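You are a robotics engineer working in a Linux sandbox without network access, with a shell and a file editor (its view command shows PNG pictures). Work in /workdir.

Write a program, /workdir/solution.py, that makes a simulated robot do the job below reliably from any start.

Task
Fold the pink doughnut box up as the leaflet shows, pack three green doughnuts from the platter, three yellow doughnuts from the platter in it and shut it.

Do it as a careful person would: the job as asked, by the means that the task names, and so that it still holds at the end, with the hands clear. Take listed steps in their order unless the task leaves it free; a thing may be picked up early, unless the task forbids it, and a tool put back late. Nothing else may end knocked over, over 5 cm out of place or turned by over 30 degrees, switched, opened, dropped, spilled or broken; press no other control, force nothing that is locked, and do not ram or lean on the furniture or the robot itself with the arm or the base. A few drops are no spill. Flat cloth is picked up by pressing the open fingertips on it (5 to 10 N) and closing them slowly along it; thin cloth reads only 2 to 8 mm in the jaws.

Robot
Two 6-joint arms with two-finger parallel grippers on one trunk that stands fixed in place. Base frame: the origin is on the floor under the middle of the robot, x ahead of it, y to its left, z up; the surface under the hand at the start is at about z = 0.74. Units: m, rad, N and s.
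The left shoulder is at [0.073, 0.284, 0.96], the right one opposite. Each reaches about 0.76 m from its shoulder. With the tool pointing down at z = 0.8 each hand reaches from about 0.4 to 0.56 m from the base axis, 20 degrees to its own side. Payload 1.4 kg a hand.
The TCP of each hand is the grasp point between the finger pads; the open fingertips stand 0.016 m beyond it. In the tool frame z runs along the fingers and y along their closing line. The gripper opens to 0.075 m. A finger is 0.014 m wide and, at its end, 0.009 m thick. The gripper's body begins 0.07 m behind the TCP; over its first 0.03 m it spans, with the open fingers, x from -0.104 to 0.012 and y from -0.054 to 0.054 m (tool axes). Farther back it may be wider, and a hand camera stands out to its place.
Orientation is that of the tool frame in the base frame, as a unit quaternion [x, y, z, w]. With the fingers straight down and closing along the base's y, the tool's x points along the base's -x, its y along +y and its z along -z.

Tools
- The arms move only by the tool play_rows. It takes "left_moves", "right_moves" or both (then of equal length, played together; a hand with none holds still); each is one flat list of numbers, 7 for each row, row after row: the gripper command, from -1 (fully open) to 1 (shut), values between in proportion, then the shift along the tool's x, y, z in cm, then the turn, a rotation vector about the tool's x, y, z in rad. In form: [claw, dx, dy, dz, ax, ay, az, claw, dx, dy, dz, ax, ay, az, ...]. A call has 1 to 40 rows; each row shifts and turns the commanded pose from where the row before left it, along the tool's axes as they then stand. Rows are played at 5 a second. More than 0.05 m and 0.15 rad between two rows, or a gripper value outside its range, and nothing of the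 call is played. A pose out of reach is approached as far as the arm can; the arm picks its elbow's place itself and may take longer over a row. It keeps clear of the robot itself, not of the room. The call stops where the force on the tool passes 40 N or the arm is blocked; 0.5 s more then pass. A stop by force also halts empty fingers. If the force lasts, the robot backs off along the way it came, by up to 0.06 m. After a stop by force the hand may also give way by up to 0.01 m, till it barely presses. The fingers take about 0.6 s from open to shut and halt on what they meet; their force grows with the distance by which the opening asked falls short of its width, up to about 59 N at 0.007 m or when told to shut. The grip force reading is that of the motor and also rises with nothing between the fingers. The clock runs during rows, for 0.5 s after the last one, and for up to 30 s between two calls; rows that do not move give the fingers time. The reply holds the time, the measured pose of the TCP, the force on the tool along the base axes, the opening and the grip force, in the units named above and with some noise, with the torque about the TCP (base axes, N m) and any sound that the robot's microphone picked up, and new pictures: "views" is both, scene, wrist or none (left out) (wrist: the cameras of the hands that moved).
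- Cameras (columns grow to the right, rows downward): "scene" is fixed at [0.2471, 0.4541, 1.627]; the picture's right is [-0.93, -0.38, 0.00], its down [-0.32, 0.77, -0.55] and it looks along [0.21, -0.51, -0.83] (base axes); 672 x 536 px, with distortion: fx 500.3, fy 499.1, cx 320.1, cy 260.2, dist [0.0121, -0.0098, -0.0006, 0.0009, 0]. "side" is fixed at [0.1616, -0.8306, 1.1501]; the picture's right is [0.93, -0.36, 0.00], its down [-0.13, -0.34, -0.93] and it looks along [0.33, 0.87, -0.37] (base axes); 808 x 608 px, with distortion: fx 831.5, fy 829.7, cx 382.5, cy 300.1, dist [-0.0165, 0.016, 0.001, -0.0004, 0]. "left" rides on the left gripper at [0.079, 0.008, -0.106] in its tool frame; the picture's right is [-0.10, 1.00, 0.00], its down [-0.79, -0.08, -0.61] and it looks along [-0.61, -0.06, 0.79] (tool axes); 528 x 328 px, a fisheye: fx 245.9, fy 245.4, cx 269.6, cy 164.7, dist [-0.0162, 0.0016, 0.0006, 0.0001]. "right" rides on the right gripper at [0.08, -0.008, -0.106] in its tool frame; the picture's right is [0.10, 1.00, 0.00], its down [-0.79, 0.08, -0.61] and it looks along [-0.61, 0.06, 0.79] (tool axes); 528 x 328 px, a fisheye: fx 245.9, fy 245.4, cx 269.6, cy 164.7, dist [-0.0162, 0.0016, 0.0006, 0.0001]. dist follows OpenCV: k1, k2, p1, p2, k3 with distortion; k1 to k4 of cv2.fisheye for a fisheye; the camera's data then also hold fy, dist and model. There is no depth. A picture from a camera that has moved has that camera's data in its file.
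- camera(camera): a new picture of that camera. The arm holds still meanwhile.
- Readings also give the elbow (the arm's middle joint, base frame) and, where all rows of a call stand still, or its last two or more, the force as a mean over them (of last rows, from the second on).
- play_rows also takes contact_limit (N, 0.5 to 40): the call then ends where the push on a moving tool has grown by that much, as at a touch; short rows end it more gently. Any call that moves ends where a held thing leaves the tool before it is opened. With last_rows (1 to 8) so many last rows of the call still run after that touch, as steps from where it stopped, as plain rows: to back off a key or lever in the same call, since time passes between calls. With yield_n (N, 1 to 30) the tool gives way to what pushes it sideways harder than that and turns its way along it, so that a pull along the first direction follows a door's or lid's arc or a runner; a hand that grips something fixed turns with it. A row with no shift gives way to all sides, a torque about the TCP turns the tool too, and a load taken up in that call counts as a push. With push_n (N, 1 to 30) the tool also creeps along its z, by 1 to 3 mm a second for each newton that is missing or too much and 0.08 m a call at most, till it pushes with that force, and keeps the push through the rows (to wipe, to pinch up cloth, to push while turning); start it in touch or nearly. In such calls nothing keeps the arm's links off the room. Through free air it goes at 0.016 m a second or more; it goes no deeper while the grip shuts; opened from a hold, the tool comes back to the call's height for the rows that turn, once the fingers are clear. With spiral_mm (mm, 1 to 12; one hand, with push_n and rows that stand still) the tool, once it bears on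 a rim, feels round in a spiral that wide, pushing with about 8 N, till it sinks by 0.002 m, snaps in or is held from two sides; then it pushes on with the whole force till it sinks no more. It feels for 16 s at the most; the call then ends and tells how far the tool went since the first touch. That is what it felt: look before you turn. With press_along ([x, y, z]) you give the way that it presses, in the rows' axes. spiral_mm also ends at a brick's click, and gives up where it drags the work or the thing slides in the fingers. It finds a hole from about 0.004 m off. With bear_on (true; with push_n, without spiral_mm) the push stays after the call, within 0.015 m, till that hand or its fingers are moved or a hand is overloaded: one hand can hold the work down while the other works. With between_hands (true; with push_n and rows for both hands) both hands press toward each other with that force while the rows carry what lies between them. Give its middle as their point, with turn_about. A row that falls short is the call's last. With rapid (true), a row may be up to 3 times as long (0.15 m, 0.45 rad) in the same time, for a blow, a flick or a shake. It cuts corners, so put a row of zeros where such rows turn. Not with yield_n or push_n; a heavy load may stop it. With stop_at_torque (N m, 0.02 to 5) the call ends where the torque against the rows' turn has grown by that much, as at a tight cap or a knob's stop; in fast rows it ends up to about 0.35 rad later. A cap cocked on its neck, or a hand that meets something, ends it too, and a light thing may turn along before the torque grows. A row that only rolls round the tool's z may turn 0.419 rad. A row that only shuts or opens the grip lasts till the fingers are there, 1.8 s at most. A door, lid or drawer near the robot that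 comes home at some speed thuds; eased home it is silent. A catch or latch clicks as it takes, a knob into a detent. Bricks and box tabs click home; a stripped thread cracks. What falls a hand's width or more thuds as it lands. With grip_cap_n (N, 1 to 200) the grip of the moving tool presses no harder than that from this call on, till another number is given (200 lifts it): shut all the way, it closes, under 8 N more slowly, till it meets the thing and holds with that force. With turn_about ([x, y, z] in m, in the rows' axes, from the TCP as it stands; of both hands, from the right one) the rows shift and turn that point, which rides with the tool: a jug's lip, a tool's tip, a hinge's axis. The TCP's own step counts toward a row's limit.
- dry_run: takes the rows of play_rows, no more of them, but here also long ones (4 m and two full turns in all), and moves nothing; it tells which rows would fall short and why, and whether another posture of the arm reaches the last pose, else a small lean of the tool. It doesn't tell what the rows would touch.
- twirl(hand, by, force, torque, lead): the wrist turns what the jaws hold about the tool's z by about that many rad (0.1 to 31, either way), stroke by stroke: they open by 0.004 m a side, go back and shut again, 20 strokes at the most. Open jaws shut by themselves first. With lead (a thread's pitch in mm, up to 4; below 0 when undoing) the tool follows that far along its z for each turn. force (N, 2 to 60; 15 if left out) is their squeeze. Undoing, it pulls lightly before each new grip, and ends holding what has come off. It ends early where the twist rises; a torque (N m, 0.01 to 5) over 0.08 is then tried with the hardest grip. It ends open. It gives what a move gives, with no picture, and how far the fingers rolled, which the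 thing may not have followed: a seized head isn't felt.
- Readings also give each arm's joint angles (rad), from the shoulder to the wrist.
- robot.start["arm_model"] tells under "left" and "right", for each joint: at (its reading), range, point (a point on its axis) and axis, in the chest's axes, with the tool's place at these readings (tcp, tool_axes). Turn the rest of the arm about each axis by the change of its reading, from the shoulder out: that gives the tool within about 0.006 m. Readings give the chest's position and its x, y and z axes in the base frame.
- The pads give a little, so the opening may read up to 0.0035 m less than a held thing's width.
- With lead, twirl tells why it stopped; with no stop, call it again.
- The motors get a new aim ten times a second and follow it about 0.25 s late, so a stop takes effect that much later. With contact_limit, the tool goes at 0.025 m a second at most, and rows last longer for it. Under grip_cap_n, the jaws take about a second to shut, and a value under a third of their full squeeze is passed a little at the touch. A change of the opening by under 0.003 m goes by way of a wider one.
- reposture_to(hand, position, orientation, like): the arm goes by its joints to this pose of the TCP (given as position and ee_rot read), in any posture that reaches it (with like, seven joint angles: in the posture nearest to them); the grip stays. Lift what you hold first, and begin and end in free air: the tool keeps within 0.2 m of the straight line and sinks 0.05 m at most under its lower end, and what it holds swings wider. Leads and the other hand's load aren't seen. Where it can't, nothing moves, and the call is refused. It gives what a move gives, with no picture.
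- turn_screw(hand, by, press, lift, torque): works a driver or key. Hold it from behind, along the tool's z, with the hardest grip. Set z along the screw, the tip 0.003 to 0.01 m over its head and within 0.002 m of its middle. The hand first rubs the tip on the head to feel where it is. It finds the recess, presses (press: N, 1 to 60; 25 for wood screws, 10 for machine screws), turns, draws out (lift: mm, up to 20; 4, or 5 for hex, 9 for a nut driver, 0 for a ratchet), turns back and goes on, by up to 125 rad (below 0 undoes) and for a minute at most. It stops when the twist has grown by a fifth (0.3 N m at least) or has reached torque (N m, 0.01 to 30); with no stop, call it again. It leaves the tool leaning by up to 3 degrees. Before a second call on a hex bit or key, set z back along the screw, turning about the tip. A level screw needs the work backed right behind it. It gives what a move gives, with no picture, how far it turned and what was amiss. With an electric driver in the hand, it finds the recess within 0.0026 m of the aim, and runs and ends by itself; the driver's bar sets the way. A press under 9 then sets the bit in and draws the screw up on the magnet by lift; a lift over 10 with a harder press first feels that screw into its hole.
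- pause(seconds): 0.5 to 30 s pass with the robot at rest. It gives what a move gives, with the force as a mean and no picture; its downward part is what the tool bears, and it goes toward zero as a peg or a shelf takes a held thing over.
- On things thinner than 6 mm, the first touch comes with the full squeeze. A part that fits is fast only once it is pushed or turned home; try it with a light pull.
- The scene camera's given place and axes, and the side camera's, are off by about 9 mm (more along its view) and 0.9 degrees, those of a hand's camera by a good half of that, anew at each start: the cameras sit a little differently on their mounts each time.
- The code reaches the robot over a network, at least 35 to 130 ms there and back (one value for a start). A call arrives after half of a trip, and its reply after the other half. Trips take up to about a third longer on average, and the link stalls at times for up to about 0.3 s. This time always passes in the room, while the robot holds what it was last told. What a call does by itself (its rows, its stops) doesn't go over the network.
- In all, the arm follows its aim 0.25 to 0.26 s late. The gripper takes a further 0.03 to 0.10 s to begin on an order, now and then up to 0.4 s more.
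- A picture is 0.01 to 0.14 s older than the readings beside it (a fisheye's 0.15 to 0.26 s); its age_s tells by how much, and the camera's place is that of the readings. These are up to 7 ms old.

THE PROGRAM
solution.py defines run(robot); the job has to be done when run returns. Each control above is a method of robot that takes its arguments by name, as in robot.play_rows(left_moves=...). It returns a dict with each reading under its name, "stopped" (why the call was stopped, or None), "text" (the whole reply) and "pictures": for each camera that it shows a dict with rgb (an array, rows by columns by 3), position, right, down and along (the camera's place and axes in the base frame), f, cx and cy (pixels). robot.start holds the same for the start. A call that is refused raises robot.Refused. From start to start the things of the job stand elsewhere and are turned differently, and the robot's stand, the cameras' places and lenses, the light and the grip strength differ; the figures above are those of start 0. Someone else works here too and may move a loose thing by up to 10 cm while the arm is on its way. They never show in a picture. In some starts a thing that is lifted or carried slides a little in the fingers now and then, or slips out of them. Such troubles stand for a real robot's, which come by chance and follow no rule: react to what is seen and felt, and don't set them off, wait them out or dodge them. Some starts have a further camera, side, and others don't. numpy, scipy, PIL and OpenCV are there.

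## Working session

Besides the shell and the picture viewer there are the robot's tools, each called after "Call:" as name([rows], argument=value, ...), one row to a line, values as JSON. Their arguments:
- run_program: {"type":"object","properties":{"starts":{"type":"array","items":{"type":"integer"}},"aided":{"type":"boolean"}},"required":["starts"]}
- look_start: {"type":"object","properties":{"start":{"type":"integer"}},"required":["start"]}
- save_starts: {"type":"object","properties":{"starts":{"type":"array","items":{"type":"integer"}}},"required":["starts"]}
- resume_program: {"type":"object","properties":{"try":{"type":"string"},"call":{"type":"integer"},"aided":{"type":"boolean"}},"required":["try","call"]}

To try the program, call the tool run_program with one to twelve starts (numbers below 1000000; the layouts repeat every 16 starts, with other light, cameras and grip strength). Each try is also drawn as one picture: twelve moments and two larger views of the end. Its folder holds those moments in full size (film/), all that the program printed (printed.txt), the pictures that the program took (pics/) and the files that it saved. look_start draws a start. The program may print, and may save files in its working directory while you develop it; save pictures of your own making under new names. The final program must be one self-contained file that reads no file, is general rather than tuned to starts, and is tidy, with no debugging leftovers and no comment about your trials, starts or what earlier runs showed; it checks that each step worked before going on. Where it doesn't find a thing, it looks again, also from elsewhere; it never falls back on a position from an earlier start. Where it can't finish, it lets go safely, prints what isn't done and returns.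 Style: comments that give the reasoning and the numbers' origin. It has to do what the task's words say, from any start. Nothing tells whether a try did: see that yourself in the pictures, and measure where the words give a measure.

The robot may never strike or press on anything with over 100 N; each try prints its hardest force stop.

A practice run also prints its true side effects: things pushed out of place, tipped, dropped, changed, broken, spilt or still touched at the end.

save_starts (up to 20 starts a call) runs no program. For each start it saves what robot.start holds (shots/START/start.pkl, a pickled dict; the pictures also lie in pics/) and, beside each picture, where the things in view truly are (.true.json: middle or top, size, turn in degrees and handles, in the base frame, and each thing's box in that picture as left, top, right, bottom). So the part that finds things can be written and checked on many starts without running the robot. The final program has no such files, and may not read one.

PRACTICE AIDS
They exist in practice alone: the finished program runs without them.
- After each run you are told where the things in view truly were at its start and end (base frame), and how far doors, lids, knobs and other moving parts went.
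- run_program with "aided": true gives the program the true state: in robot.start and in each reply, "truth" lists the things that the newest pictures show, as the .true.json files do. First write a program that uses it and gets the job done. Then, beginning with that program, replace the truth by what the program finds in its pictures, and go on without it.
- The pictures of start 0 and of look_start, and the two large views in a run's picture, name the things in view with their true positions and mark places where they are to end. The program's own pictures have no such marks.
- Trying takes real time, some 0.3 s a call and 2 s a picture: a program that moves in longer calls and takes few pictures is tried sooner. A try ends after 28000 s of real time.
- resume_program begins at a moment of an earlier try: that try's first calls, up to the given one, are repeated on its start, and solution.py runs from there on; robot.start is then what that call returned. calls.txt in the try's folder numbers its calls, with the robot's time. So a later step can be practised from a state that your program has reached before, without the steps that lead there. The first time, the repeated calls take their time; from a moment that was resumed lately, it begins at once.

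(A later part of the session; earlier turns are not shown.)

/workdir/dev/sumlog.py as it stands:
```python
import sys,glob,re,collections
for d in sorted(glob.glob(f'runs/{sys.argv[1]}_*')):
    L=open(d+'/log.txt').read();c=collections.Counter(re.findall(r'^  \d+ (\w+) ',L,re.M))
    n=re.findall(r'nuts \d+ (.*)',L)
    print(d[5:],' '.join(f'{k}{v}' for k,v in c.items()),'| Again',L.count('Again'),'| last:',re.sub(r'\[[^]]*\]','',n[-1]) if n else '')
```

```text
truly, at the start (base frame, m): pink doughnut box middle [0.399, 0.234, 0.741], turned -7.0 degrees; green doughnut middle [0.421, -0.054, 0.755], turned 114.0 degrees; pink doughnut box inside top [0.399, 0.236, 0.743], turned -7.0 degrees; green doughnut middle [0.448, -0.207, 0.755], turned -170.0 degrees; green doughnut middle [0.511, -0.117, 0.755], turned 43.0 degrees; yellow doughnut middle [0.525, -0.193, 0.755], turned -99.0 degrees; yellow doughnut middle [0.435, -0.13, 0.755], turned -28.0 degrees; yellow doughnut middle [0.498, -0.04, 0.755], turned -175.0 degrees; purple t-shirt middle [0.375, -0.473, 0.77]; pink doughnut box front wall middle [0.386, 0.129, 0.741], turned to -0.0 degrees (shut 90.0, open 0.0); washing basket middle [0.37, -0.465, 0.762], turned -90.0 degrees; pink doughnut box wall top middle [0.383, 0.101, 0.741], turned to -0.0 degrees (shut 90.0, open 0.0); pink doughnut box inner wall middle [0.38, 0.074, 0.741], turned to -0.0 degrees (shut 90.0, open 0.0); pink doughnut box left front ear middle [0.254, 0.143, 0.741], turned to -0.0 degrees (shut 90.0, open 0.0); pink doughnut box left side middle [0.266, 0.25, 0.741], turned to 0.0 degrees (shut 90.0, open 0.0); pink doughnut box right front ear middle [0.519, 0.112, 0.741], turned to -0.0 degrees (shut 90.0, open 0.0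)
truly, at the end (base frame, m): pink doughnut box middle [0.315, 0.101, 0.741], turned -2.0 degrees; green doughnut middle [0.384, 0.137, 0.754], turned 28.0 degrees; pink doughnut box inside top [0.315, 0.103, 0.743], turned -2.0 degrees; green doughnut middle [0.247, 0.143, 0.754], turned 115.0 degrees; green doughnut middle [0.393, 0.075, 0.754], turned -171.0 degrees; yellow doughnut middle [0.243, 0.07, 0.754], turned 90.0 degrees; yellow doughnut middle [0.316, 0.139, 0.754], turned -108.0 degrees; yellow doughnut middle [0.313, 0.076, 0.754], turned 15.0 degrees; pink doughnut box lid flap middle [0.318, 0.224, 0.937], turned to 75.1 degrees (shut 90.0, open 0.0); pink doughnut box lid middle [0.318, 0.229, 0.853], turned to 31.9 degrees (shut 90.0, open 0.0); pink doughnut box wall top middle [0.313, 0.022, 0.791], turned to 80.7 degrees (shut 90.0, open 0.0); pink doughnut box right lid wing middle [0.428, 0.209, 0.86], turned to 71.9 degrees (shut 90.0, open 0.0); pink doughnut box left lid wing middle [0.212, 0.214, 0.86], turned to 84.7 degrees (shut 90.0, open 0.0); pink doughnut box inner wall middle [0.313, 0.026, 0.768], turned to 98.4 degrees (shut 90.0, open 0.0); pink doughnut box front wall middle [0.313, 0.019, 0.766], turned to 89.5 degrees (shut 90.0, open 0.0); pink doughnut box right front ear middle [0.393, 0.02, 0.767], turned to 89.8 degrees (shut 90.0, open 0.0)
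truly, parts that move: pink doughnut box front wall turns from 90 (shut) to 0 (open) degrees: -0 at the start, -0 to 90.7 on the way, 89.5 at the end; pink doughnut box wall top turns from 90 (shut) to 0 (open) degrees: -0 at the start, -0 to 97.3 on the way, 80.7 at the end; pink doughnut box inner wall turns from 90 (shut) to 0 (open) degrees: -0 at the start, -0 to 109.4 on the way, 98.4 at the end; pink doughnut box left front ear turns from 90 (shut) to 0 (open) degrees: -0 at the start, -32.2 to 144.3 on the way, 89.6 at the end; pink doughnut box left side turns from 90 (shut) to 0 (open) degrees: 0 at the start, 0 to 149.1 on the way, 88.8 at the end; pink doughnut box right front ear turns from 90 (shut) to 0 (open) degrees: -0 at the start, -42.5 to 136.2 on the way, 89.8 at the end; pink doughnut box left back ear turns from 90 (shut) to 0 (open) degrees: 0 at the start, -32.7 to 145.2 on the way, 85.8 at the end; pink doughnut box back wall turns from 90 (shut) to 0 (open) degrees: -0 at the start, -1.6 to 66.8 on the way, 47.8 at the end
FAILED 9 Failed('the box could not be made out')

start 333: the program ran to its end; ended at 1253 s after 322 calls; force stops 0; side effects: none; picture: runs/100_start333/film.png
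truly, at the start (base frame, m): pink doughnut box middle [0.398, 0.18, 0.741], turned 34.0 degrees; green doughnut middle [0.357, -0.176, 0.755], turned -53.0 degrees; pink doughnut box inside top [0.397, 0.182, 0.743], turned 34.0 degrees; green doughnut middle [0.274, -0.103, 0.755], turned 94.0 degrees; green doughnut middle [0.43, -0.093, 0.755], turned 18.0 degrees; yellow doughnut middle [0.352, -0.098, 0.755], turned -124.0 degrees; yellow doughnut middle [0.435, -0.171, 0.755], turned 89.0 degrees; yellow doughnut middle [0.279, -0.181, 0.755], turned 165.0 degrees; pink doughnut box left side middle [0.287, 0.106, 0.741], turned to 0.0 degrees (shut 90.0, open 0.0); platter middle [0.355, -0.137, 0.746], turned -86.0 degrees; pink doughnut box left front ear middle [0.347, 0.017, 0.741], turned to -0.0 degrees (shut 90.0, open 0.0); pink doughnut box left back ear middle [0.228, 0.194, 0.741], turned to 0.0 degrees (shut 90.0, open 0.0); pink doughnut box front wall middle [0.457, 0.092, 0.741], turned to -0.0 degrees (shut 90.0, open 0.0); pink doughnut box wall top middle [0.473, 0.069, 0.741], turned to -0.0 degrees (shut 90.0, open 0.0); pink doughnut box back wall middle [0.338, 0.268, 0.741], turned to -0.0 degrees (shut 90.0, open 0.0); pink doughnut box inner wall middle [0.488, 0.046, 0.741], turned to -0.0 degrees (shut 90.0, open 0.0)
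truly, at the end (base frame, m): pink doughnut box middle [0.345, 0.061, 0.741], turned -2.0 degrees; green doughnut middle [0.405, 0.091, 0.754], turned -86.0 degrees; pink doughnut box inside top [0.345, 0.063, 0.743], turned -2.0 degrees; green doughnut middle [0.278, 0.098, 0.754], turned -132.0 degrees; green doughnut middle [0.408, 0.032, 0.754], turned -87.0 degrees; yellow doughnut middle [0.275, 0.031, 0.754], turned -1.0 degrees; yellow doughnut middle [0.341, 0.09, 0.754], turned -62.0 degrees; yellow doughnut middle [0.344, 0.029, 0.754], turned 15.0 degrees; purple t-shirt middle [0.375, -0.523, 0.77]; washing basket middle [0.37, -0.515, 0.762], turned -90.0 degrees; platter middle [0.359, -0.143, 0.746], turned -85.0 degrees; pink doughnut box wall top middle [0.342, -0.017, 0.791], turned to 81.6 degrees (shut 90.0, open 0.0); pink doughnut box left front ear middle [0.262, -0.015, 0.766], turned to 89.6 degrees (shut 90.0, open 0.0); pink doughnut box front wall middle [0.342, -0.021, 0.766], turned to 89.5 degrees (shut 90.0, open 0.0); pink doughnut box inner wall middle [0.342, -0.013, 0.767], turned to 97.5 degrees (shut 90.0, open 0.0); pink doughnut box lid flap middle [0.342, -0.01, 0.764], turned to 87.8 degrees (shut 90.0, open 0.0)
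truly, parts that move: pink doughnut box left side turns from 90 (shut) to 0 (open) degrees: 0 at the start, 0 to 148.9 on the way, 89.2 at the end; pink doughnut box left front ear turns from 90 (shut) to 0 (open) degrees: -0 at the start, -31.5 to 145.9 on the way, 89.6 at the end; pink doughnut box left back ear turns from 90 (shut) to 0 (open) degrees: 0 at the start, -32 to 145.1 on the way, 85 at the end; pink doughnut box front wall turns from 90 (shut) to 0 (open) degrees: -0 at the start, -0 to 90.8 on the way, 89.5 at the end; pink doughnut box wall top turns from 90 (shut) to 0 (open) degrees: -0 at the start, -0 to 97.7 on the way, 81.6 at the end; pink doughnut box back wall turns from 90 (shut) to 0 (open) degrees: -0 at the start, -1.7 to 90.5 on the way, 90.5 at the end; pink doughnut box inner wall turns from 90 (shut) to 0 (open) degrees: -0 at the start, -0 to 109.4 on the way, 97.5 at the end; pink doughnut box lid turns from 90 (shut) to 0 (open) degrees: -0 at the start, -0.7 to 92.4 on the way, 92.4 at the end
ALL DONE

start 334: the program ran to its end; ended at 1151 s after 290 calls; force stops 0; side effects: none; picture: runs/100_start334/film.png
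truly, at the start (base frame, m): pink doughnut box middle [0.449, 0.243, 0.741], turned -5.0 degrees; green doughnut middle [0.445, -0.131, 0.755], turned -69.0 degrees; pink doughnut box inside top [0.449, 0.245, 0.743], turned -5.0 degrees; green doughnut middle [0.385, -0.039, 0.755], turned 78.0 degrees; green doughnut middle [0.537, -0.07, 0.755], turned 2.0 degrees; yellow doughnut middle [0.522, -0.147, 0.755], turned 73.0 degrees; yellow doughnut middle [0.369, -0.115, 0.755], turned 149.0 degrees; yellow doughnut middle [0.461, -0.055, 0.755], turned -140.0 degrees; pink doughnut box left side middle [0.316, 0.255, 0.741], turned to 0.0 degrees (shut 90.0, open 0.0); pink doughnut box left front ear middle [0.307, 0.148, 0.741], turned to -0.0 degrees (shut 90.0, open 0.0); pink doughnut box front wall middle [0.44, 0.138, 0.741], turned to -0.0 degrees (shut 90.0, open 0.0); pink doughnut box wall top middle [0.437, 0.11, 0.741], turned to -0.0 degrees (shut 90.0, open 0.0); pink doughnut box inner wall middle [0.435, 0.083, 0.741], turned to -0.0 degrees (shut 90.0, open 0.0); pink doughnut box left back ear middle [0.326, 0.361, 0.741], turned to 0.0 degrees (shut 90.0, open 0.0); pink doughnut box back wall middle [0.459, 0.349, 0.741], turned to -0.0 degrees (shut 90.0, open 0.0); purple t-shirt middle [0.425, -0.473, 0.77]
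truly, at the end (base frame, m): pink doughnut box middle [0.352, 0.104, 0.741], turned -3.0 degrees; green doughnut middle [0.415, 0.142, 0.754], turned 8.0 degrees; pink doughnut box inside top [0.352, 0.106, 0.743], turned -3.0 degrees; green doughnut middle [0.284, 0.145, 0.754], turned 137.0 degrees; green doughnut middle [0.413, 0.074, 0.754], turned 102.0 degrees; yellow doughnut middle [0.283, 0.077, 0.754], turned -4.0 degrees; yellow doughnut middle [0.354, 0.137, 0.754], turned 142.0 degrees; yellow doughnut middle [0.352, 0.078, 0.754], turned -18.0 degrees; purple t-shirt middle [0.425, -0.473, 0.77]; washing basket middle [0.42, -0.465, 0.762], turned -90.0 degrees; pink doughnut box left back ear middle [0.274, 0.187, 0.766], turned to 89.9 degrees (shut 90.0, open 0.0); platter middle [0.453, -0.093, 0.746], turned -102.0 degrees; pink doughnut box back wall middle [0.356, 0.186, 0.766], turned to 90.4 degrees (shut 90.0, open 0.0); pink doughnut box wall top middle [0.348, 0.026, 0.791], turned to 82.3 degrees (shut 90.0, open 0.0); pink doughnut box right back ear middle [0.437, 0.179, 0.766], turned to 89.9 degrees (shut 90.0, open 0.0); pink doughnut box left front ear middle [0.268, 0.03, 0.766], turned to 89.6 degrees (shut 90.0, open 0.0)
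truly, parts that move: pink doughnut box left side turns from 90 (shut) to 0 (open) degrees: 0 at the start, 0 to 149.2 on the way, 89.5 at the end; pink doughnut box left front ear turns from 90 (shut) to 0 (open) degrees: -0 at the start, -32.8 to 143 on the way, 89.6 at the end; pink doughnut box front wall turns from 90 (shut) to 0 (open) degrees: -0 at the start, -0 to 90.8 on the way, 89.5 at the end; pink doughnut box wall top turns from 90 (shut) to 0 (open) degrees: -0 at the start, -0 to 97.7 on the way, 82.3 at the end; pink doughnut box inner wall turns from 90 (shut) to 0 (open) degrees: -0 at the start, -0 to 107.2 on the way, 96.7 at the end; pink doughnut box left back ear turns from 90 (shut) to 0 (open) degrees: 0 at the start, -33.2 to 145.2 on the way, 89.9 at the end; pink doughnut box back wall turns from 90 (shut) to 0 (open) degrees: -0 at the start, -1.5 to 90.5 on the way, 90.4 at the end; pink doughnut box left lid wing turns from 90 (shut) to 0 (open) degrees: 0 at the start, 0 to 144.2 on the way, 87.7 at the end
ALL DONE

start 336: the program ran to its end; ended at 1276 s after 330 calls; force stops 2, the hardest at 40 N; side effects: none; picture: runs/100_start336/film.png
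truly, at the start (base frame, m): pink doughnut box middle [0.498, 0.026, 0.741], turned -1.0 degrees; green doughnut middle [0.426, -0.252, 0.755], turned 73.0 degrees; pink doughnut box inside top [0.498, 0.027, 0.743], turned -1.0 degrees; green doughnut middle [0.478, -0.349, 0.755], turned -74.0 degrees; green doughnut middle [0.576, -0.296, 0.755], turned -3.0 degrees; yellow doughnut middle [0.553, -0.371, 0.755], turned 68.0 degrees; yellow doughnut middle [0.501, -0.274, 0.755], turned -145.0 degrees; yellow doughnut middle [0.404, -0.326, 0.755], turned 144.0 degrees; pink doughnut box left side middle [0.364, 0.027, 0.741], turned to 0.0 degrees (shut 90.0, open 0.0); pink doughnut box left front ear middle [0.363, -0.08, 0.741], turned to -0.0 degrees (shut 90.0, open 0.0); pink doughnut box left back ear middle [0.365, 0.133, 0.741], turned to 0.0 degrees (shut 90.0, open 0.0); platter middle [0.49, -0.311, 0.746], turned -107.0 degrees; pink doughnut box front wall middle [0.497, -0.081, 0.741], turned to -0.0 degrees (shut 90.0, open 0.0); pink doughnut box wall top middle [0.496, -0.108, 0.741], turned to -0.0 degrees (shut 90.0, open 0.0); pink doughnut box inner wall middle [0.496, -0.136, 0.741], turned to -0.0 degrees (shut 90.0, open 0.0); pink doughnut box back wall middle [0.499, 0.132, 0.741], turned to -0.0 degrees (shut 90.0, open 0.0)
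truly, at the end (base frame, m): pink doughnut box middle [0.419, 0.064, 0.741], turned 0.0 degrees; green doughnut middle [0.487, 0.094, 0.754], turned -3.0 degrees; pink doughnut box inside top [0.419, 0.065, 0.743], turned 0.0 degrees; green doughnut middle [0.353, 0.098, 0.754], turned -136.0 degrees; green doughnut middle [0.478, 0.035, 0.754], turned 89.0 degrees; yellow doughnut middle [0.355, 0.032, 0.754], turned 6.0 degrees; yellow doughnut middle [0.416, 0.097, 0.754], turned -42.0 degrees; yellow doughnut middle [0.413, 0.03, 0.754], turned -112.0 degrees; platter middle [0.49, -0.311, 0.746], turned -107.0 degrees; pink doughnut box left front ear middle [0.339, -0.014, 0.766], turned to 89.6 degrees (shut 90.0, open 0.0); pink doughnut box wall top middle [0.419, -0.015, 0.791], turned to 79.6 degrees (shut 90.0, open 0.0); pink doughnut box front wall middle [0.419, -0.018, 0.766], turned to 89.5 degrees (shut 90.0, open 0.0); purple t-shirt middle [0.475, -0.623, 0.77]; washing basket middle [0.47, -0.615, 0.762], turned -90.0 degrees; pink doughnut box inner wall middle [0.419, -0.011, 0.768], turned to 99.4 degrees (shut 90.0, open 0.0); pink doughnut box left back ear middle [0.338, 0.143, 0.766], turned to 89.5 degrees (shut 90.0, open 0.0)
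truly, parts that move: pink doughnut box left side turns from 90 (shut) to 0 (open) degrees: 0 at the start, 0 to 149.7 on the way, 89.5 at the end; pink doughnut box left front ear turns from 90 (shut) to 0 (open) degrees: -0 at the start, -34.7 to 145.8 on the way, 89.6 at the end; pink doughnut box left back ear turns from 90 (shut) to 0 (open) degrees: 0 at the start, -35.2 to 145.2 on the way, 89.5 at the end; pink doughnut box front wall turns from 90 (shut) to 0 (open) degrees: -0 at the start, -0 to 90.7 on the way, 89.5 at the end; pink doughnut box wall top turns from 90 (shut) to 0 (open) degrees: -0 at the start, -0 to 98.6 on the way, 79.6 at the end; pink doughnut box inner wall turns from 90 (shut) to 0 (open) degrees: -0 at the start, -0 to 111.3 on the way, 99.4 at the end; pink doughnut box back wall turns from 90 (shut) to 0 (open) degrees: -0 at the start, -1.6 to 90.5 on the way, 87.7 at the end; pink doughnut box left lid wing turns from 90 (shut) to 0 (open) degrees: 0 at the start, 0 to 146.5 on the way, 87.9 at the end
ALL DONE

start 344: the program ran to its end; ended at 1209 s after 311 calls; force stops 0; side effects: none; picture: runs/100_start344/film.png
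truly, at the start (base frame, m): pink doughnut box middle [0.456, 0.349, 0.741], turned 4.0 degrees; green doughnut middle [0.322, 0.01, 0.755], turned 119.0 degrees; pink doughnut box inside top [0.456, 0.351, 0.743], turned 4.0 degrees; green doughnut middle [0.361, -0.141, 0.755], turned -165.0 degrees; green doughnut middle [0.417, -0.046, 0.755], turned 48.0 degrees; yellow doughnut middle [0.437, -0.121, 0.755], turned -94.0 degrees; yellow doughnut middle [0.397, 0.03, 0.755], turned -170.0 degrees; yellow doughnut middle [0.342, -0.066, 0.755], turned -23.0 degrees; pink doughnut box left front ear middle [0.33, 0.234, 0.741], turned to -0.0 degrees (shut 90.0, open 0.0); purple t-shirt middle [0.425, -0.423, 0.77]; pink doughnut box front wall middle [0.463, 0.243, 0.741], turned to -0.0 degrees (shut 90.0, open 0.0); pink doughnut box wall top middle [0.464, 0.215, 0.741], turned to -0.0 degrees (shut 90.0, open 0.0); pink doughnut box inner wall middle [0.466, 0.188, 0.741], turned to -0.0 degrees (shut 90.0, open 0.0); washing basket middle [0.42, -0.415, 0.762], turned -90.0 degrees; pink doughnut box left side middle [0.323, 0.341, 0.741], turned to 0.0 degrees (shut 90.0, open 0.0); pink doughnut box left back ear middle [0.317, 0.447, 0.741], turned to 0.0 degrees (shut 90.0, open 0.0)
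truly, at the end (base frame, m): pink doughnut box middle [0.364, 0.19, 0.741], turned 0.0 degrees; green doughnut middle [0.423, 0.226, 0.754], turned 33.0 degrees; pink doughnut box inside top [0.364, 0.191, 0.743], turned 0.0 degrees; green doughnut middle [0.299, 0.225, 0.754], turned 135.0 degrees; green doughnut middle [0.424, 0.162, 0.754], turned -152.0 degrees; yellow doughnut middle [0.296, 0.155, 0.754], turned -78.0 degrees; yellow doughnut middle [0.361, 0.226, 0.754], turned -53.0 degrees; yellow doughnut middle [0.368, 0.167, 0.754], turned -93.0 degrees; purple t-shirt middle [0.425, -0.423, 0.77]; washing basket middle [0.42, -0.415, 0.762], turned -90.0 degrees; pink doughnut box left back ear middle [0.283, 0.268, 0.766], turned to 89.8 degrees (shut 90.0, open 0.0); pink doughnut box back wall middle [0.364, 0.271, 0.766], turned to 90.2 degrees (shut 90.0, open 0.0); pink doughnut box right back ear middle [0.446, 0.268, 0.766], turned to 89.8 degrees (shut 90.0, open 0.0); pink doughnut box lid middle [0.364, 0.194, 0.788], turned to 92.0 degrees (shut 90.0, open 0.0); pink doughnut box left lid wing middle [0.259, 0.192, 0.769], turned to 87.8 degrees (shut 90.0, open 0.0); pink doughnut box left side middle [0.255, 0.19, 0.766], turned to 89.5 degrees (shut 90.0, open 0.0)
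truly, parts that move: pink doughnut box left front ear turns from 90 (shut) to 0 (open) degrees: -0 at the start, -29.9 to 144.1 on the way, 89.6 at the end; pink doughnut box front wall turns from 90 (shut) to 0 (open) degrees: -0 at the start, -0 to 90.7 on the way, 89.5 at the end; pink doughnut box wall top turns from 90 (shut) to 0 (open) degrees: -0 at the start, -0 to 97.5 on the way, 81.4 at the end; pink doughnut box inner wall turns from 90 (shut) to 0 (open) degrees: -0 at the start, -0 to 109.2 on the way, 97.7 at the end; pink doughnut box left side turns from 90 (shut) to 0 (open) degrees: 0 at the start, 0 to 148.6 on the way, 89.5 at the end; pink doughnut box left back ear turns from 90 (shut) to 0 (open) degrees: 0 at the start, -30.4 to 143.6 on the way, 89.8 at the end; pink doughnut box right front ear turns from 90 (shut) to 0 (open) degrees: -0 at the start, -43.6 to 135.2 on the way, 89.6 at the end; pink doughnut box right side turns from 90 (shut) to 0 (open) degrees: 0 at the start, 0 to 151.9 on the way, 90.3 at the end
ALL DONE

start 335: the program ran to its end; ended at 1446 s after 383 calls; force stops 2, the hardest at 40 N; side effects: none; picture: runs/100_start335/film.png
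truly, at the start (base frame, m): pink doughnut box middle [0.499, 0.125, 0.741], turned -4.0 degrees; green doughnut middle [0.407, -0.294, 0.755], turned 163.0 degrees; pink doughnut box inside top [0.5, 0.127, 0.743], turned -4.0 degrees; green doughnut middle [0.452, -0.144, 0.755], turned 88.0 degrees; green doughnut middle [0.504, -0.241, 0.755], turned 16.0 degrees; yellow doughnut middle [0.482, -0.316, 0.755], turned -125.0 degrees; yellow doughnut middle [0.43, -0.219, 0.755], turned -55.0 degrees; yellow doughnut middle [0.527, -0.166, 0.755], turned 158.0 degrees; pink doughnut box left front ear middle [0.359, 0.027, 0.741], turned to -0.0 degrees (shut 90.0, open 0.0); pink doughnut box left side middle [0.366, 0.135, 0.741], turned to 0.0 degrees (shut 90.0, open 0.0); platter middle [0.467, -0.23, 0.746], turned -17.0 degrees; pink doughnut box front wall middle [0.492, 0.019, 0.741], turned to -0.0 degrees (shut 90.0, open 0.0); pink doughnut box wall top middle [0.49, -0.009, 0.741], turned to -0.0 degrees (shut 90.0, open 0.0); pink doughnut box inner wall middle [0.488, -0.036, 0.741], turned to -0.0 degrees (shut 90.0, open 0.0); pink doughnut box left back ear middle [0.374, 0.24, 0.741], turned to 0.0 degrees (shut 90.0, open 0.0); pink doughnut box back wall middle [0.507, 0.231, 0.741], turned to -0.0 degrees (shut 90.0, open 0.0)
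truly, at the end (base frame, m): pink doughnut box middle [0.401, 0.061, 0.741], turned -5.0 degrees; green doughnut middle [0.467, 0.097, 0.754], turned 36.0 degrees; pink doughnut box inside top [0.401, 0.063, 0.743], turned -5.0 degrees; green doughnut middle [0.337, 0.104, 0.754], turned 115.0 degrees; green doughnut middle [0.463, 0.028, 0.754], turned 101.0 degrees; yellow doughnut middle [0.329, 0.035, 0.754], turned 84.0 degrees; yellow doughnut middle [0.403, 0.097, 0.754], turned 129.0 degrees; yellow doughnut middle [0.402, 0.032, 0.754], turned -89.0 degrees; platter middle [0.464, -0.232, 0.746], turned -16.0 degrees; purple t-shirt middle [0.475, -0.573, 0.77]; washing basket middle [0.47, -0.565, 0.762], turned -90.0 degrees; pink doughnut box left back ear middle [0.327, 0.147, 0.766], turned to 89.6 degrees (shut 90.0, open 0.0); pink doughnut box left front ear middle [0.314, -0.01, 0.766], turned to 89.6 degrees (shut 90.0, open 0.0); pink doughnut box wall top middle [0.394, -0.017, 0.791], turned to 81.5 degrees (shut 90.0, open 0.0); pink doughnut box front wall middle [0.393, -0.021, 0.766], turned to 89.5 degrees (shut 90.0, open 0.0); pink doughnut box inner wall middle [0.394, -0.014, 0.767], turned to 97.5 degrees (shut 90.0, open 0.0)
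truly, parts that move: pink doughnut box left front ear turns from 90 (shut) to 0 (open) degrees: -0 at the start, -30.1 to 142.8 on the way, 89.6 at the end; pink doughnut box left side turns from 90 (shut) to 0 (open) degrees: 0 at the start, 0 to 148.6 on the way, 89.6 at the end; pink doughnut box front wall turns from 90 (shut) to 0 (open) degrees: -0 at the start, -0 to 90.9 on the way, 89.5 at the end; pink doughnut box wall top turns from 90 (shut) to 0 (open) degrees: -0 at the start, -0 to 98 on the way, 81.5 at the end; pink doughnut box inner wall turns from 90 (shut) to 0 (open) degrees: -0 at the start, -0 to 109 on the way, 97.5 at the end; pink doughnut box left back ear turns from 90 (shut) to 0 (open) degrees: 0 at the start, -30.6 to 146 on the way, 89.6 at the end; pink doughnut box back wall turns from 90 (shut) to 0 (open) degrees: -0 at the start, -0.3 to 90.5 on the way, 90.5 at the end; pink doughnut box left lid wing turns from 90 (shut) to 0 (open) degrees: 0 at the start, 0 to 143.6 on the way, 87.9 at the end
ALL DONE

start 337: the program ran to its end; ended at 1301 s after 346 calls; force stops 0; side effects: none; picture: runs/100_start337/film.png
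truly, at the start (base frame, m): pink doughnut box middle [0.381, 0.263, 0.741], turned -7.0 degrees; green doughnut middle [0.353, -0.08, 0.755], turned -164.0 degrees; pink doughnut box inside top [0.381, 0.265, 0.743], turned -7.0 degrees; green doughnut middle [0.428, 0.001, 0.755], turned 125.0 degrees; green doughnut middle [0.508, -0.074, 0.755], turned -88.0 degrees; yellow doughnut middle [0.35, -0.002, 0.755], turned -93.0 degrees; yellow doughnut middle [0.506, 0.004, 0.755], turned -17.0 degrees; yellow doughnut middle [0.43, -0.077, 0.755], turned 54.0 degrees; purple t-shirt middle [0.375, -0.423, 0.77]; washing basket middle [0.37, -0.415, 0.762], turned -90.0 degrees; pink doughnut box front wall middle [0.368, 0.157, 0.741], turned to -0.0 degrees (shut 90.0, open 0.0); pink doughnut box wall top middle [0.364, 0.13, 0.741], turned to -0.0 degrees (shut 90.0, open 0.0); pink doughnut box inner wall middle [0.36, 0.103, 0.741], turned to -0.0 degrees (shut 90.0, open 0.0); pink doughnut box left front ear middle [0.235, 0.173, 0.741], turned to -0.0 degrees (shut 90.0, open 0.0); pink doughnut box left side middle [0.249, 0.28, 0.741], turned to 0.0 degrees (shut 90.0, open 0.0); pink doughnut box right front ear middle [0.5, 0.139, 0.741], turned to -0.0 degrees (shut 90.0, open 0.0)
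truly, at the end (base frame, m): pink doughnut box middle [0.344, 0.163, 0.741], turned 2.0 degrees; green doughnut middle [0.411, 0.198, 0.754], turned -102.0 degrees; pink doughnut box inside top [0.344, 0.165, 0.743], turned 2.0 degrees; green doughnut middle [0.283, 0.196, 0.754], turned 126.0 degrees; green doughnut middle [0.413, 0.14, 0.754], turned -165.0 degrees; yellow doughnut middle [0.278, 0.131, 0.754], turned 23.0 degrees; yellow doughnut middle [0.343, 0.195, 0.754], turned -169.0 degrees; yellow doughnut middle [0.341, 0.136, 0.754], turned 57.0 degrees; purple t-shirt middle [0.375, -0.423, 0.77]; washing basket middle [0.37, -0.415, 0.762], turned -90.0 degrees; pink doughnut box left back ear middle [0.26, 0.239, 0.766], turned to 89.8 degrees (shut 90.0, open 0.0); pink doughnut box back wall middle [0.342, 0.245, 0.766], turned to 90.3 degrees (shut 90.0, open 0.0); pink doughnut box right back ear middle [0.423, 0.244, 0.766], turned to 89.8 degrees (shut 90.0, open 0.0); pink doughnut box lid middle [0.344, 0.168, 0.787], turned to 92.1 degrees (shut 90.0, open 0.0); pink doughnut box left lid wing middle [0.239, 0.162, 0.768], turned to 87.9 degrees (shut 90.0, open 0.0); pink doughnut box left side middle [0.235, 0.16, 0.766], turned to 89.5 degrees (shut 90.0, open 0.0)
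truly, parts that move: pink doughnut box front wall turns from 90 (shut) to 0 (open) degrees: -0 at the start, -0 to 91.1 on the way, 89.5 at the end; pink doughnut box wall top turns from 90 (shut) to 0 (open) degrees: -0 at the start, -0 to 97.5 on the way, 81.1 at the end; pink doughnut box inner wall turns from 90 (shut) to 0 (open) degrees: -0 at the start, -0 to 109.3 on the way, 98 at the end; pink doughnut box left front ear turns from 90 (shut) to 0 (open) degrees: -0 at the start, -31 to 138.6 on the way, 89.6 at the end; pink doughnut box left side turns from 90 (shut) to 0 (open) degrees: 0 at the start, 0 to 148.8 on the way, 89.5 at the end; pink doughnut box right front ear turns from 90 (shut) to 0 (open) degrees: -0 at the start, -43.9 to 136.7 on the way, 89.6 at the end; pink doughnut box left back ear turns from 90 (shut) to 0 (open) degrees: 0 at the start, -31.5 to 143.6 on the way, 89.8 at the end; pink doughnut box back wall turns from 90 (shut) to 0 (open) degrees: -0 at the start, -1.6 to 90.5 on the way, 90.3 at the end
ALL DONE

start 341: the program ran to its end; ended at 1200 s after 314 calls; force stops 1, the hardest at 40 N; side effects: none; picture: runs/100_start341/film.png
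truly, at the start (base frame, m): pink doughnut box middle [0.394, 0.25, 0.741], turned -16.0 degrees; green doughnut middle [0.322, -0.102, 0.755], turned -179.0 degrees; pink doughnut box inside top [0.394, 0.252, 0.743], turned -16.0 degrees; green doughnut middle [0.429, -0.077, 0.755], turned -32.0 degrees; green doughnut middle [0.347, -0.21, 0.755], turned -108.0 degrees; yellow doughnut middle [0.388, -0.143, 0.755], turned 110.0 degrees; yellow doughnut middle [0.281, -0.169, 0.755], turned -37.0 degrees; yellow doughnut middle [0.363, -0.036, 0.755], turned 39.0 degrees; purple t-shirt middle [0.375, -0.523, 0.77]; washing basket middle [0.37, -0.515, 0.762], turned -90.0 degrees; pink doughnut box left front ear middle [0.236, 0.184, 0.741], turned to -0.0 degrees (shut 90.0, open 0.0); pink doughnut box front wall middle [0.365, 0.148, 0.741], turned to -0.0 degrees (shut 90.0, open 0.0); pink doughnut box wall top middle [0.357, 0.122, 0.741], turned to -0.0 degrees (shut 90.0, open 0.0); pink doughnut box inner wall middle [0.349, 0.095, 0.741], turned to -0.0 degrees (shut 90.0, open 0.0); pink doughnut box left side middle [0.266, 0.287, 0.741], turned to 0.0 degrees (shut 90.0, open 0.0); pink doughnut box right front ear middle [0.493, 0.11, 0.741], turned to -0.0 degrees (shut 90.0, open 0.0)
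truly, at the end (base frame, m): pink doughnut box middle [0.356, 0.126, 0.741], turned 1.0 degrees; green doughnut middle [0.418, 0.16, 0.754], turned -103.0 degrees; pink doughnut box inside top [0.356, 0.128, 0.743], turned 1.0 degrees; green doughnut middle [0.288, 0.16, 0.754], turned 152.0 degrees; green doughnut middle [0.42, 0.101, 0.754], turned -168.0 degrees; yellow doughnut middle [0.29, 0.094, 0.754], turned 160.0 degrees; yellow doughnut middle [0.351, 0.161, 0.754], turned 171.0 degrees; yellow doughnut middle [0.359, 0.098, 0.754], turned -166.0 degrees; purple t-shirt middle [0.375, -0.523, 0.77]; washing basket middle [0.37, -0.515, 0.762], turned -90.0 degrees; platter middle [0.353, -0.126, 0.746], turned 149.0 degrees; pink doughnut box left back ear middle [0.272, 0.203, 0.766], turned to 89.6 degrees (shut 90.0, open 0.0); pink doughnut box back wall middle [0.354, 0.208, 0.766], turned to 89.7 degrees (shut 90.0, open 0.0); pink doughnut box right back ear middle [0.436, 0.206, 0.766], turned to 89.6 degrees (shut 90.0, open 0.0); pink doughnut box lid middle [0.356, 0.131, 0.788], turned to 92.2 degrees (shut 90.0, open 0.0); pink doughnut box left lid wing middle [0.251, 0.127, 0.769], turned to 87.8 degrees (shut 90.0, open 0.0)
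truly, parts that move: pink doughnut box left front ear turns from 90 (shut) to 0 (open) degrees: -0 at the start, -31.3 to 142.9 on the way, 89.6 at the end; pink doughnut box front wall turns from 90 (shut) to 0 (open) degrees: -0 at the start, -0 to 90.8 on the way, 89.4 at the end; pink doughnut box wall top turns from 90 (shut) to 0 (open) degrees: -0 at the start, -0 to 97.5 on the way, 83.2 at the end; pink doughnut box inner wall turns from 90 (shut) to 0 (open) degrees: -0 at the start, -0 to 107.6 on the way, 95.9 at the end; pink doughnut box left side turns from 90 (shut) to 0 (open) degrees: 0 at the start, 0 to 148.9 on the way, 89.4 at the end; pink doughnut box right front ear turns from 90 (shut) to 0 (open) degrees: -0 at the start, -42 to 138.3 on the way, 89.6 at the end; pink doughnut box left back ear turns from 90 (shut) to 0 (open) degrees: 0 at the start, -31.9 to 145.8 on the way, 89.6 at the end; pink doughnut box back wall turns from 90 (shut) to 0 (open) degrees: -0 at the start, -1.6 to 90.5 on the way, 89.7 at the end
ALL DONE

start 329: the program ran to its end; ended at 1150 s after 295 calls; force stops 0; side effects: none; picture: runs/100_start329/film.png
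truly, at the start (base frame, m): pink doughnut box middle [0.399, 0.183, 0.741], turned 3.0 degrees; green doughnut middle [0.341, -0.255, 0.755], turned -73.0 degrees; pink doughnut box inside top [0.399, 0.184, 0.743], turned 3.0 degrees; green doughnut middle [0.288, -0.158, 0.755], turned 74.0 degrees; green doughnut middle [0.437, -0.201, 0.755], turned -2.0 degrees; yellow doughnut middle [0.266, -0.233, 0.755], turned 145.0 degrees; yellow doughnut middle [0.416, -0.276, 0.755], turned 69.0 degrees; yellow doughnut middle [0.363, -0.18, 0.755], turned -144.0 degrees; pink doughnut box left front ear middle [0.27, 0.069, 0.741], turned to -0.0 degrees (shut 90.0, open 0.0); platter middle [0.352, -0.217, 0.746], turned -106.0 degrees; pink doughnut box wall top middle [0.405, 0.049, 0.741], turned to -0.0 degrees (shut 90.0, open 0.0); pink doughnut box inner wall middle [0.406, 0.021, 0.741], turned to -0.0 degrees (shut 90.0, open 0.0); pink doughnut box front wall middle [0.404, 0.076, 0.741], turned to -0.0 degrees (shut 90.0, open 0.0); pink doughnut box left side middle [0.265, 0.176, 0.741], turned to 0.0 degrees (shut 90.0, open 0.0); pink doughnut box left back ear middle [0.26, 0.282, 0.741], turned to 0.0 degrees (shut 90.0, open 0.0); pink doughnut box right front ear middle [0.537, 0.081, 0.741], turned to -0.0 degrees (shut 90.0, open 0.0)
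truly, at the end (base frame, m): pink doughnut box middle [0.358, 0.065, 0.741], turned 1.0 degrees; green doughnut middle [0.418, 0.098, 0.754], turned 89.0 degrees; pink doughnut box inside top [0.358, 0.067, 0.743], turned 1.0 degrees; green doughnut middle [0.288, 0.11, 0.754], turned -142.0 degrees; green doughnut middle [0.421, 0.038, 0.754], turned 89.0 degrees; yellow doughnut middle [0.312, 0.052, 0.754], turned 10.0 degrees; yellow doughnut middle [0.357, 0.102, 0.754], turned 155.0 degrees; yellow doughnut middle [0.367, 0.034, 0.754], turned 119.0 degrees; platter middle [0.352, -0.218, 0.746], turned -106.0 degrees; purple t-shirt middle [0.375, -0.523, 0.77]; washing basket middle [0.37, -0.515, 0.762], turned -90.0 degrees; pink doughnut box wall top middle [0.359, -0.014, 0.791], turned to 81.9 degrees (shut 90.0, open 0.0); pink doughnut box left front ear middle [0.279, -0.015, 0.766], turned to 89.6 degrees (shut 90.0, open 0.0); pink doughnut box front wall middle [0.359, -0.017, 0.766], turned to 89.5 degrees (shut 90.0, open 0.0); pink doughnut box inner wall middle [0.359, -0.01, 0.767], turned to 97.2 degrees (shut 90.0, open 0.0); pink doughnut box left back ear middle [0.275, 0.142, 0.766], turned to 89.9 degrees (shut 90.0, open 0.0)
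truly, parts that move: pink doughnut box left front ear turns from 90 (shut) to 0 (open) degrees: -0 at the start, -30.4 to 143.1 on the way, 89.6 at the end; pink doughnut box wall top turns from 90 (shut) to 0 (open) degrees: -0 at the start, -0 to 97.6 on the way, 81.9 at the end; pink doughnut box inner wall turns from 90 (shut) to 0 (open) degrees: -0 at the start, -0 to 110.9 on the way, 97.2 at the end; pink doughnut box front wall turns from 90 (shut) to 0 (open) degrees: -0 at the start, -0 to 90.7 on the way, 89.5 at the end; pink doughnut box left side turns from 90 (shut) to 0 (open) degrees: 0 at the start, 0 to 148.7 on the way, 89.4 at the end; pink doughnut box left back ear turns from 90 (shut) to 0 (open) degrees: 0 at the start, -31 to 145.7 on the way, 89.9 at the end; pink doughnut box right front ear turns from 90 (shut) to 0 (open) degrees: -0 at the start, -42.7 to 138.8 on the way, 89.6 at the end; pink doughnut box left lid wing turns from 90 (shut) to 0 (open) degrees: 0 at the start, 0 to 143.6 on the way, 87.9 at the end
ALL DONE
```

```bash
cd /workdir; python3 dev/sumlog.py 100 2>&1 | grep -v "^      f" | cut -c1-220 | head -120
```

```text
100_start324 pinch9 fold10 slide1 carry10 twist4 tilt1 latch1 roll1 lift_back1 raise_back1 pack_one7 shut1 | Again 0 | last: 6 in g g y y y g true g g g y y y
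100_start327 slide2 pinch6 fold10 carry7 twist4 tilt1 latch1 roll1 lift_back1 raise_back1 pack_one7 shut1 | Again 1 | last: 6 in g g y y y g true g g g y y y
100_start329 slide1 pinch7 fold10 twist4 carry6 tilt1 latch1 roll1 lift_back1 raise_back1 pack_one6 shut1 | Again 0 | last: 6 in g g y y y g true g g g y y y
100_start330 pinch7 fold12 carry11 slide1 twist4 tilt1 latch1 roll1 lift_back1 raise_back1 pack_one6 shut1 | Again 0 | last: 6 in g g y y y g true g g g y y y
100_start332 pinch7 fold10 twist4 carry8 tilt1 latch1 roll1 lift_back1 raise_back1 pack_one7 shut4 | Again 1 | last: 6 in g g g y y y true g g g y y y
100_start333 pinch8 fold11 twist4 carry7 tilt1 latch1 roll1 lift_back1 raise_back1 pack_one7 shut1 | Again 0 | last: 6 in g g y y y g true g g g y y y
100_start334 pinch6 fold10 twist4 carry7 tilt1 latch1 roll1 lift_back1 raise_back1 pack_one6 shut1 | Again 0 | last: 6 in g g y y y g true g g g y y y
100_start335 pinch13 fold11 carry12 slide1 twist4 tilt1 latch1 roll1 lift_back1 raise_back1 pack_one7 shut1 | Again 1 | last: 6 in g g y y g y true g g g y y y
100_start336 slide2 pinch7 fold10 twist4 carry9 tilt1 latch1 roll1 lift_back1 raise_back1 pack_one6 shut1 | Again 0 | last: 6 in g g g y y y true g g g y y y
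100_start337 slide4 pinch9 fold11 carry10 twist4 tilt1 latch1 roll1 lift_back1 raise_back1 pack_one6 shut1 | Again 0 | last: 6 in g g g y y y true g g g y y y
100_start341 slide1 pinch9 fold10 twist4 carry6 tilt1 latch1 roll1 lift_back1 raise_back1 pack_one6 shut1 | Again 0 | last: 6 in g g y y g y true g g g y y y
100_start344 pinch7 fold10 twist4 carry8 tilt1 latch1 roll1 lift_back1 raise_back1 pack_one6 shut1 | Again 0 | last: 6 in g g g y y y true g g g y y y
```

```bash
cd /workdir; grep -v "^      f" runs/100_start332/log.txt | cut -c1-250 | tail -90; cat runs/100_start332/printed.txt | tail -20
```

```text
  TXT 93 stopped in row 4 (right hand): the held thing left the tool; the 
  TXT 97 stopped in row 5 (right hand): the held thing left the tool; the 
  TXT 100 heard: click, click
  96 latch  at[362,195,-4]
    look 105 0.95 fw93/90
  81 roll  at[365,186,-11] wt=82 iw=97 fw=90 nfe=90 ffe=90
DONE 4 roll_front call 105 t418 cpu78
  105 carry  at[406,176,-1]
  109 twist nbe>84 at[400,172,-10] nbe=85
  117 twist fbe>84 at[398,171,-17] fbe=84
DONE 5 fold_back_ears call 126 t520 cpu100
  126 pinch nw>17 at[396,171,-19] nw=17
  133 fold nw>53 at[395,174,-33] nw=51
  139 fold nw>86 at[385,172,-47] nw=85
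  145 carry  at[378,250,1]
  149 pinch fw>12 at[382,251,-9] fw=13
    look 163 0.98 fw17/21 dfw=3
  156 pinch fw>17 at[373,246,7] fw=21
  163 fold fw>51 at[370,245,24] fw=53
  169 fold fw>84 at[369,248,31] fw=85
    look 182 0.64 lf10/19 dlf=3
  175 pinch lf>10 at[368,246,24] lf=19
    look 183 0.82 nbe91/84
    look 189 0.61 dlf=4
  182 pinch lf>22 at[369,235,21] lf=21
  189 fold lf>53 at[372,233,20] lf=52
  195 fold lf>74 at[373,228,23] lf=75
DONE 6 crease_lid call 201 t806 cpu155
  201 carry  at[371,139,1]
  207 lift_back  at[373,147,5] bw=17
  213 raise_back  at[372,150,14] bw=42
DONE 7 fold_back call 218 t890 cpu166
  219 carry  at[338,131,0] fbe=86
    nuts 225 6 in true
    nuts 234 6 in g[67,44] true g[68,35,14]
  223 pack_one  at[342,135,-2]
    nuts 235 6 in g[67,44] true g[68,35,14]
    look 240 0.64 off[8,2,-1]
    nuts 244 6 in g[-67,35] g[67,44] true g[68,35,14] g[-65,32,14]
  234 pack_one  at[344,141,40]
    gap 244 right 14 ['pack_one']
    nuts 245 6 in g[-67,35] g[67,44] true g[68,35,14] g[-65,32,14]
    nuts 254 6 in g[-63,35] g[72,36] g[70,-22] true g[67,35,14] g[-66,32,14] g[65,-21,14]
  244 pack_one  at[339,138,19]
    nuts 255 6 in g[-63,35] g[72,36] g[70,-22] true g[67,35,14] g[-66,32,14] g[65,-21,14]
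  TXT 259 stopped in row 4 (right hand): the held thing left the tool; the 
    259 pack_one r[161,-166,82] e[0,0,0] F[0,0,0] w38.4 box[1,-3,4]
    nuts 261 6 in g[-63,35] g[72,36] g[70,-22] true g[67,35,14] g[-66,32,14] g[65,-21,14]
  254 pack_one  at[339,138,19]
    nuts 263 6 in g[72,-18] g[-63,35] g[72,36] true g[67,35,14] g[-66,32,14] g[65,-21,14]
    nuts 272 6 in g[70,38] g[-69,38] y[-70,-35] g[72,-18] true g[67,35,14] g[-69,36,14] g[66,-21,14] y[-69,-36,14]
  261 pack_one  at[345,137,30] bw=40
    nuts 273 6 in g[70,38] g[-69,38] y[-70,-35] g[72,-18] true g[67,35,14] g[-69,36,14] g[66,-21,14] y[-69,-36,14]
    nuts 282 6 in g[69,-21] g[71,38] g[-67,40] y[3,37] y[-70,-35] true g[67,35,14] g[-69,36,14] g[66,-21,14] y[-69,-36,14] y[1,35,14]
  272 pack_one  at[344,136,16]
    nuts 283 6 in g[69,-21] g[71,38] g[-67,40] y[3,37] y[-70,-35] true g[67,35,14] g[-69,36,14] g[66,-21,14] y[-69,-36,14] y[1,35,14]
    nuts 292 6 in g[-71,41] g[68,38] g[75,-24] y[-71,-33] y[-1,-25] y[0,37] true g[67,35,14] g[-70,36,14] g[74,-26,14] y[-70,-36,14] y[0,35,14] y[-1,-27,14]
  282 pack_one  at[344,136,23]
DONE 8 pack call 292 t1106 cpu203
  292 shut  at[338,133,3]
    look 307 -0.14 off[1,39,-91] bw90/47 lid43/21 dlid=3
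    look 307 0.46 off[2,5,-36] lid26/21 fw83/76 nw92/85 dlid=2
    look 308 0.00 off[30,58,-55] bw90/60 lid35/61 dlid=8
    look 308 0.00 off[30,58,-55] bw45/60 lid55/61 dlid=8
    look 309 0.50 off[10,32,-20] bw92/63 lid18/44
    look 309 0.00 off[26,56,-38] bw45/63 lid95/44 dlid=8
    look 310 0.49 off[-2,-2,-27] lid19/44
  TXT 311 right hand out of reach, approached as far as the arm can: row 12 (row 12: the arm would meet the other arm; short by 0.009 m and 0.122 rad)
    look 311 0.38 off[4,24,-7] bw90/59 lid16/44 fw84/76
  TXT 313 right hand out of reach, approached as far as the arm can: row 29 (row 29: the arm would meet the robot's body; short by 0.004 m and 0.052 rad)
    look 314 0.80 bw92/60 lid18/44 lf73/84
  309 shut  Again at[310,74,31] lf=85 bw=59
    look 316 0.78 lid19/44 lf74/83 fw84/76
  314 shut  at[315,77,36]
    look 334 -0.06 off[5,99,-22] bw98/45 lid2/31 fw84/76 nw91/85 nbe94/86
    look 334 0.74 off[8,-7,-17] lid34/31 nw91/85
    look 335 0.61 off[7,-4,-14]
  334 carry  at[337,132,6]
  338 shut  at[331,134,-17]
    look 349 -0.32 off[-4,29,-22] bw91/49 lid58/32 dlid=2
    look 349 0.31 dlid=2
    look 350 0.47 off[10,22,5] bw94/67 lid15/52 lf76/88
    look 350 0.63 off[9,-8,3] bw57/67 lid63/52
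  SECOND GO <run_path>.Failed: the lid does not stay shut
    look 352 -1.24 off[5,-4,-3] lid63/32 lf82/75
    look 353 -1.79 off[8,-5,1] lid62/32 lf82/75
    look 354 -0.54 off[6,-4,8] lid62/32 lf82/75
    look 355 0.00 off[9,-8,3] lid63/32 lf82/75
    look 356 -1.27 off[5,-4,-2] lid62/32 lf82/75
FAILED 9 shutting the lid Failed('the box could not be made out') 
FAILED 9 Failed('the box could not be made out')
```

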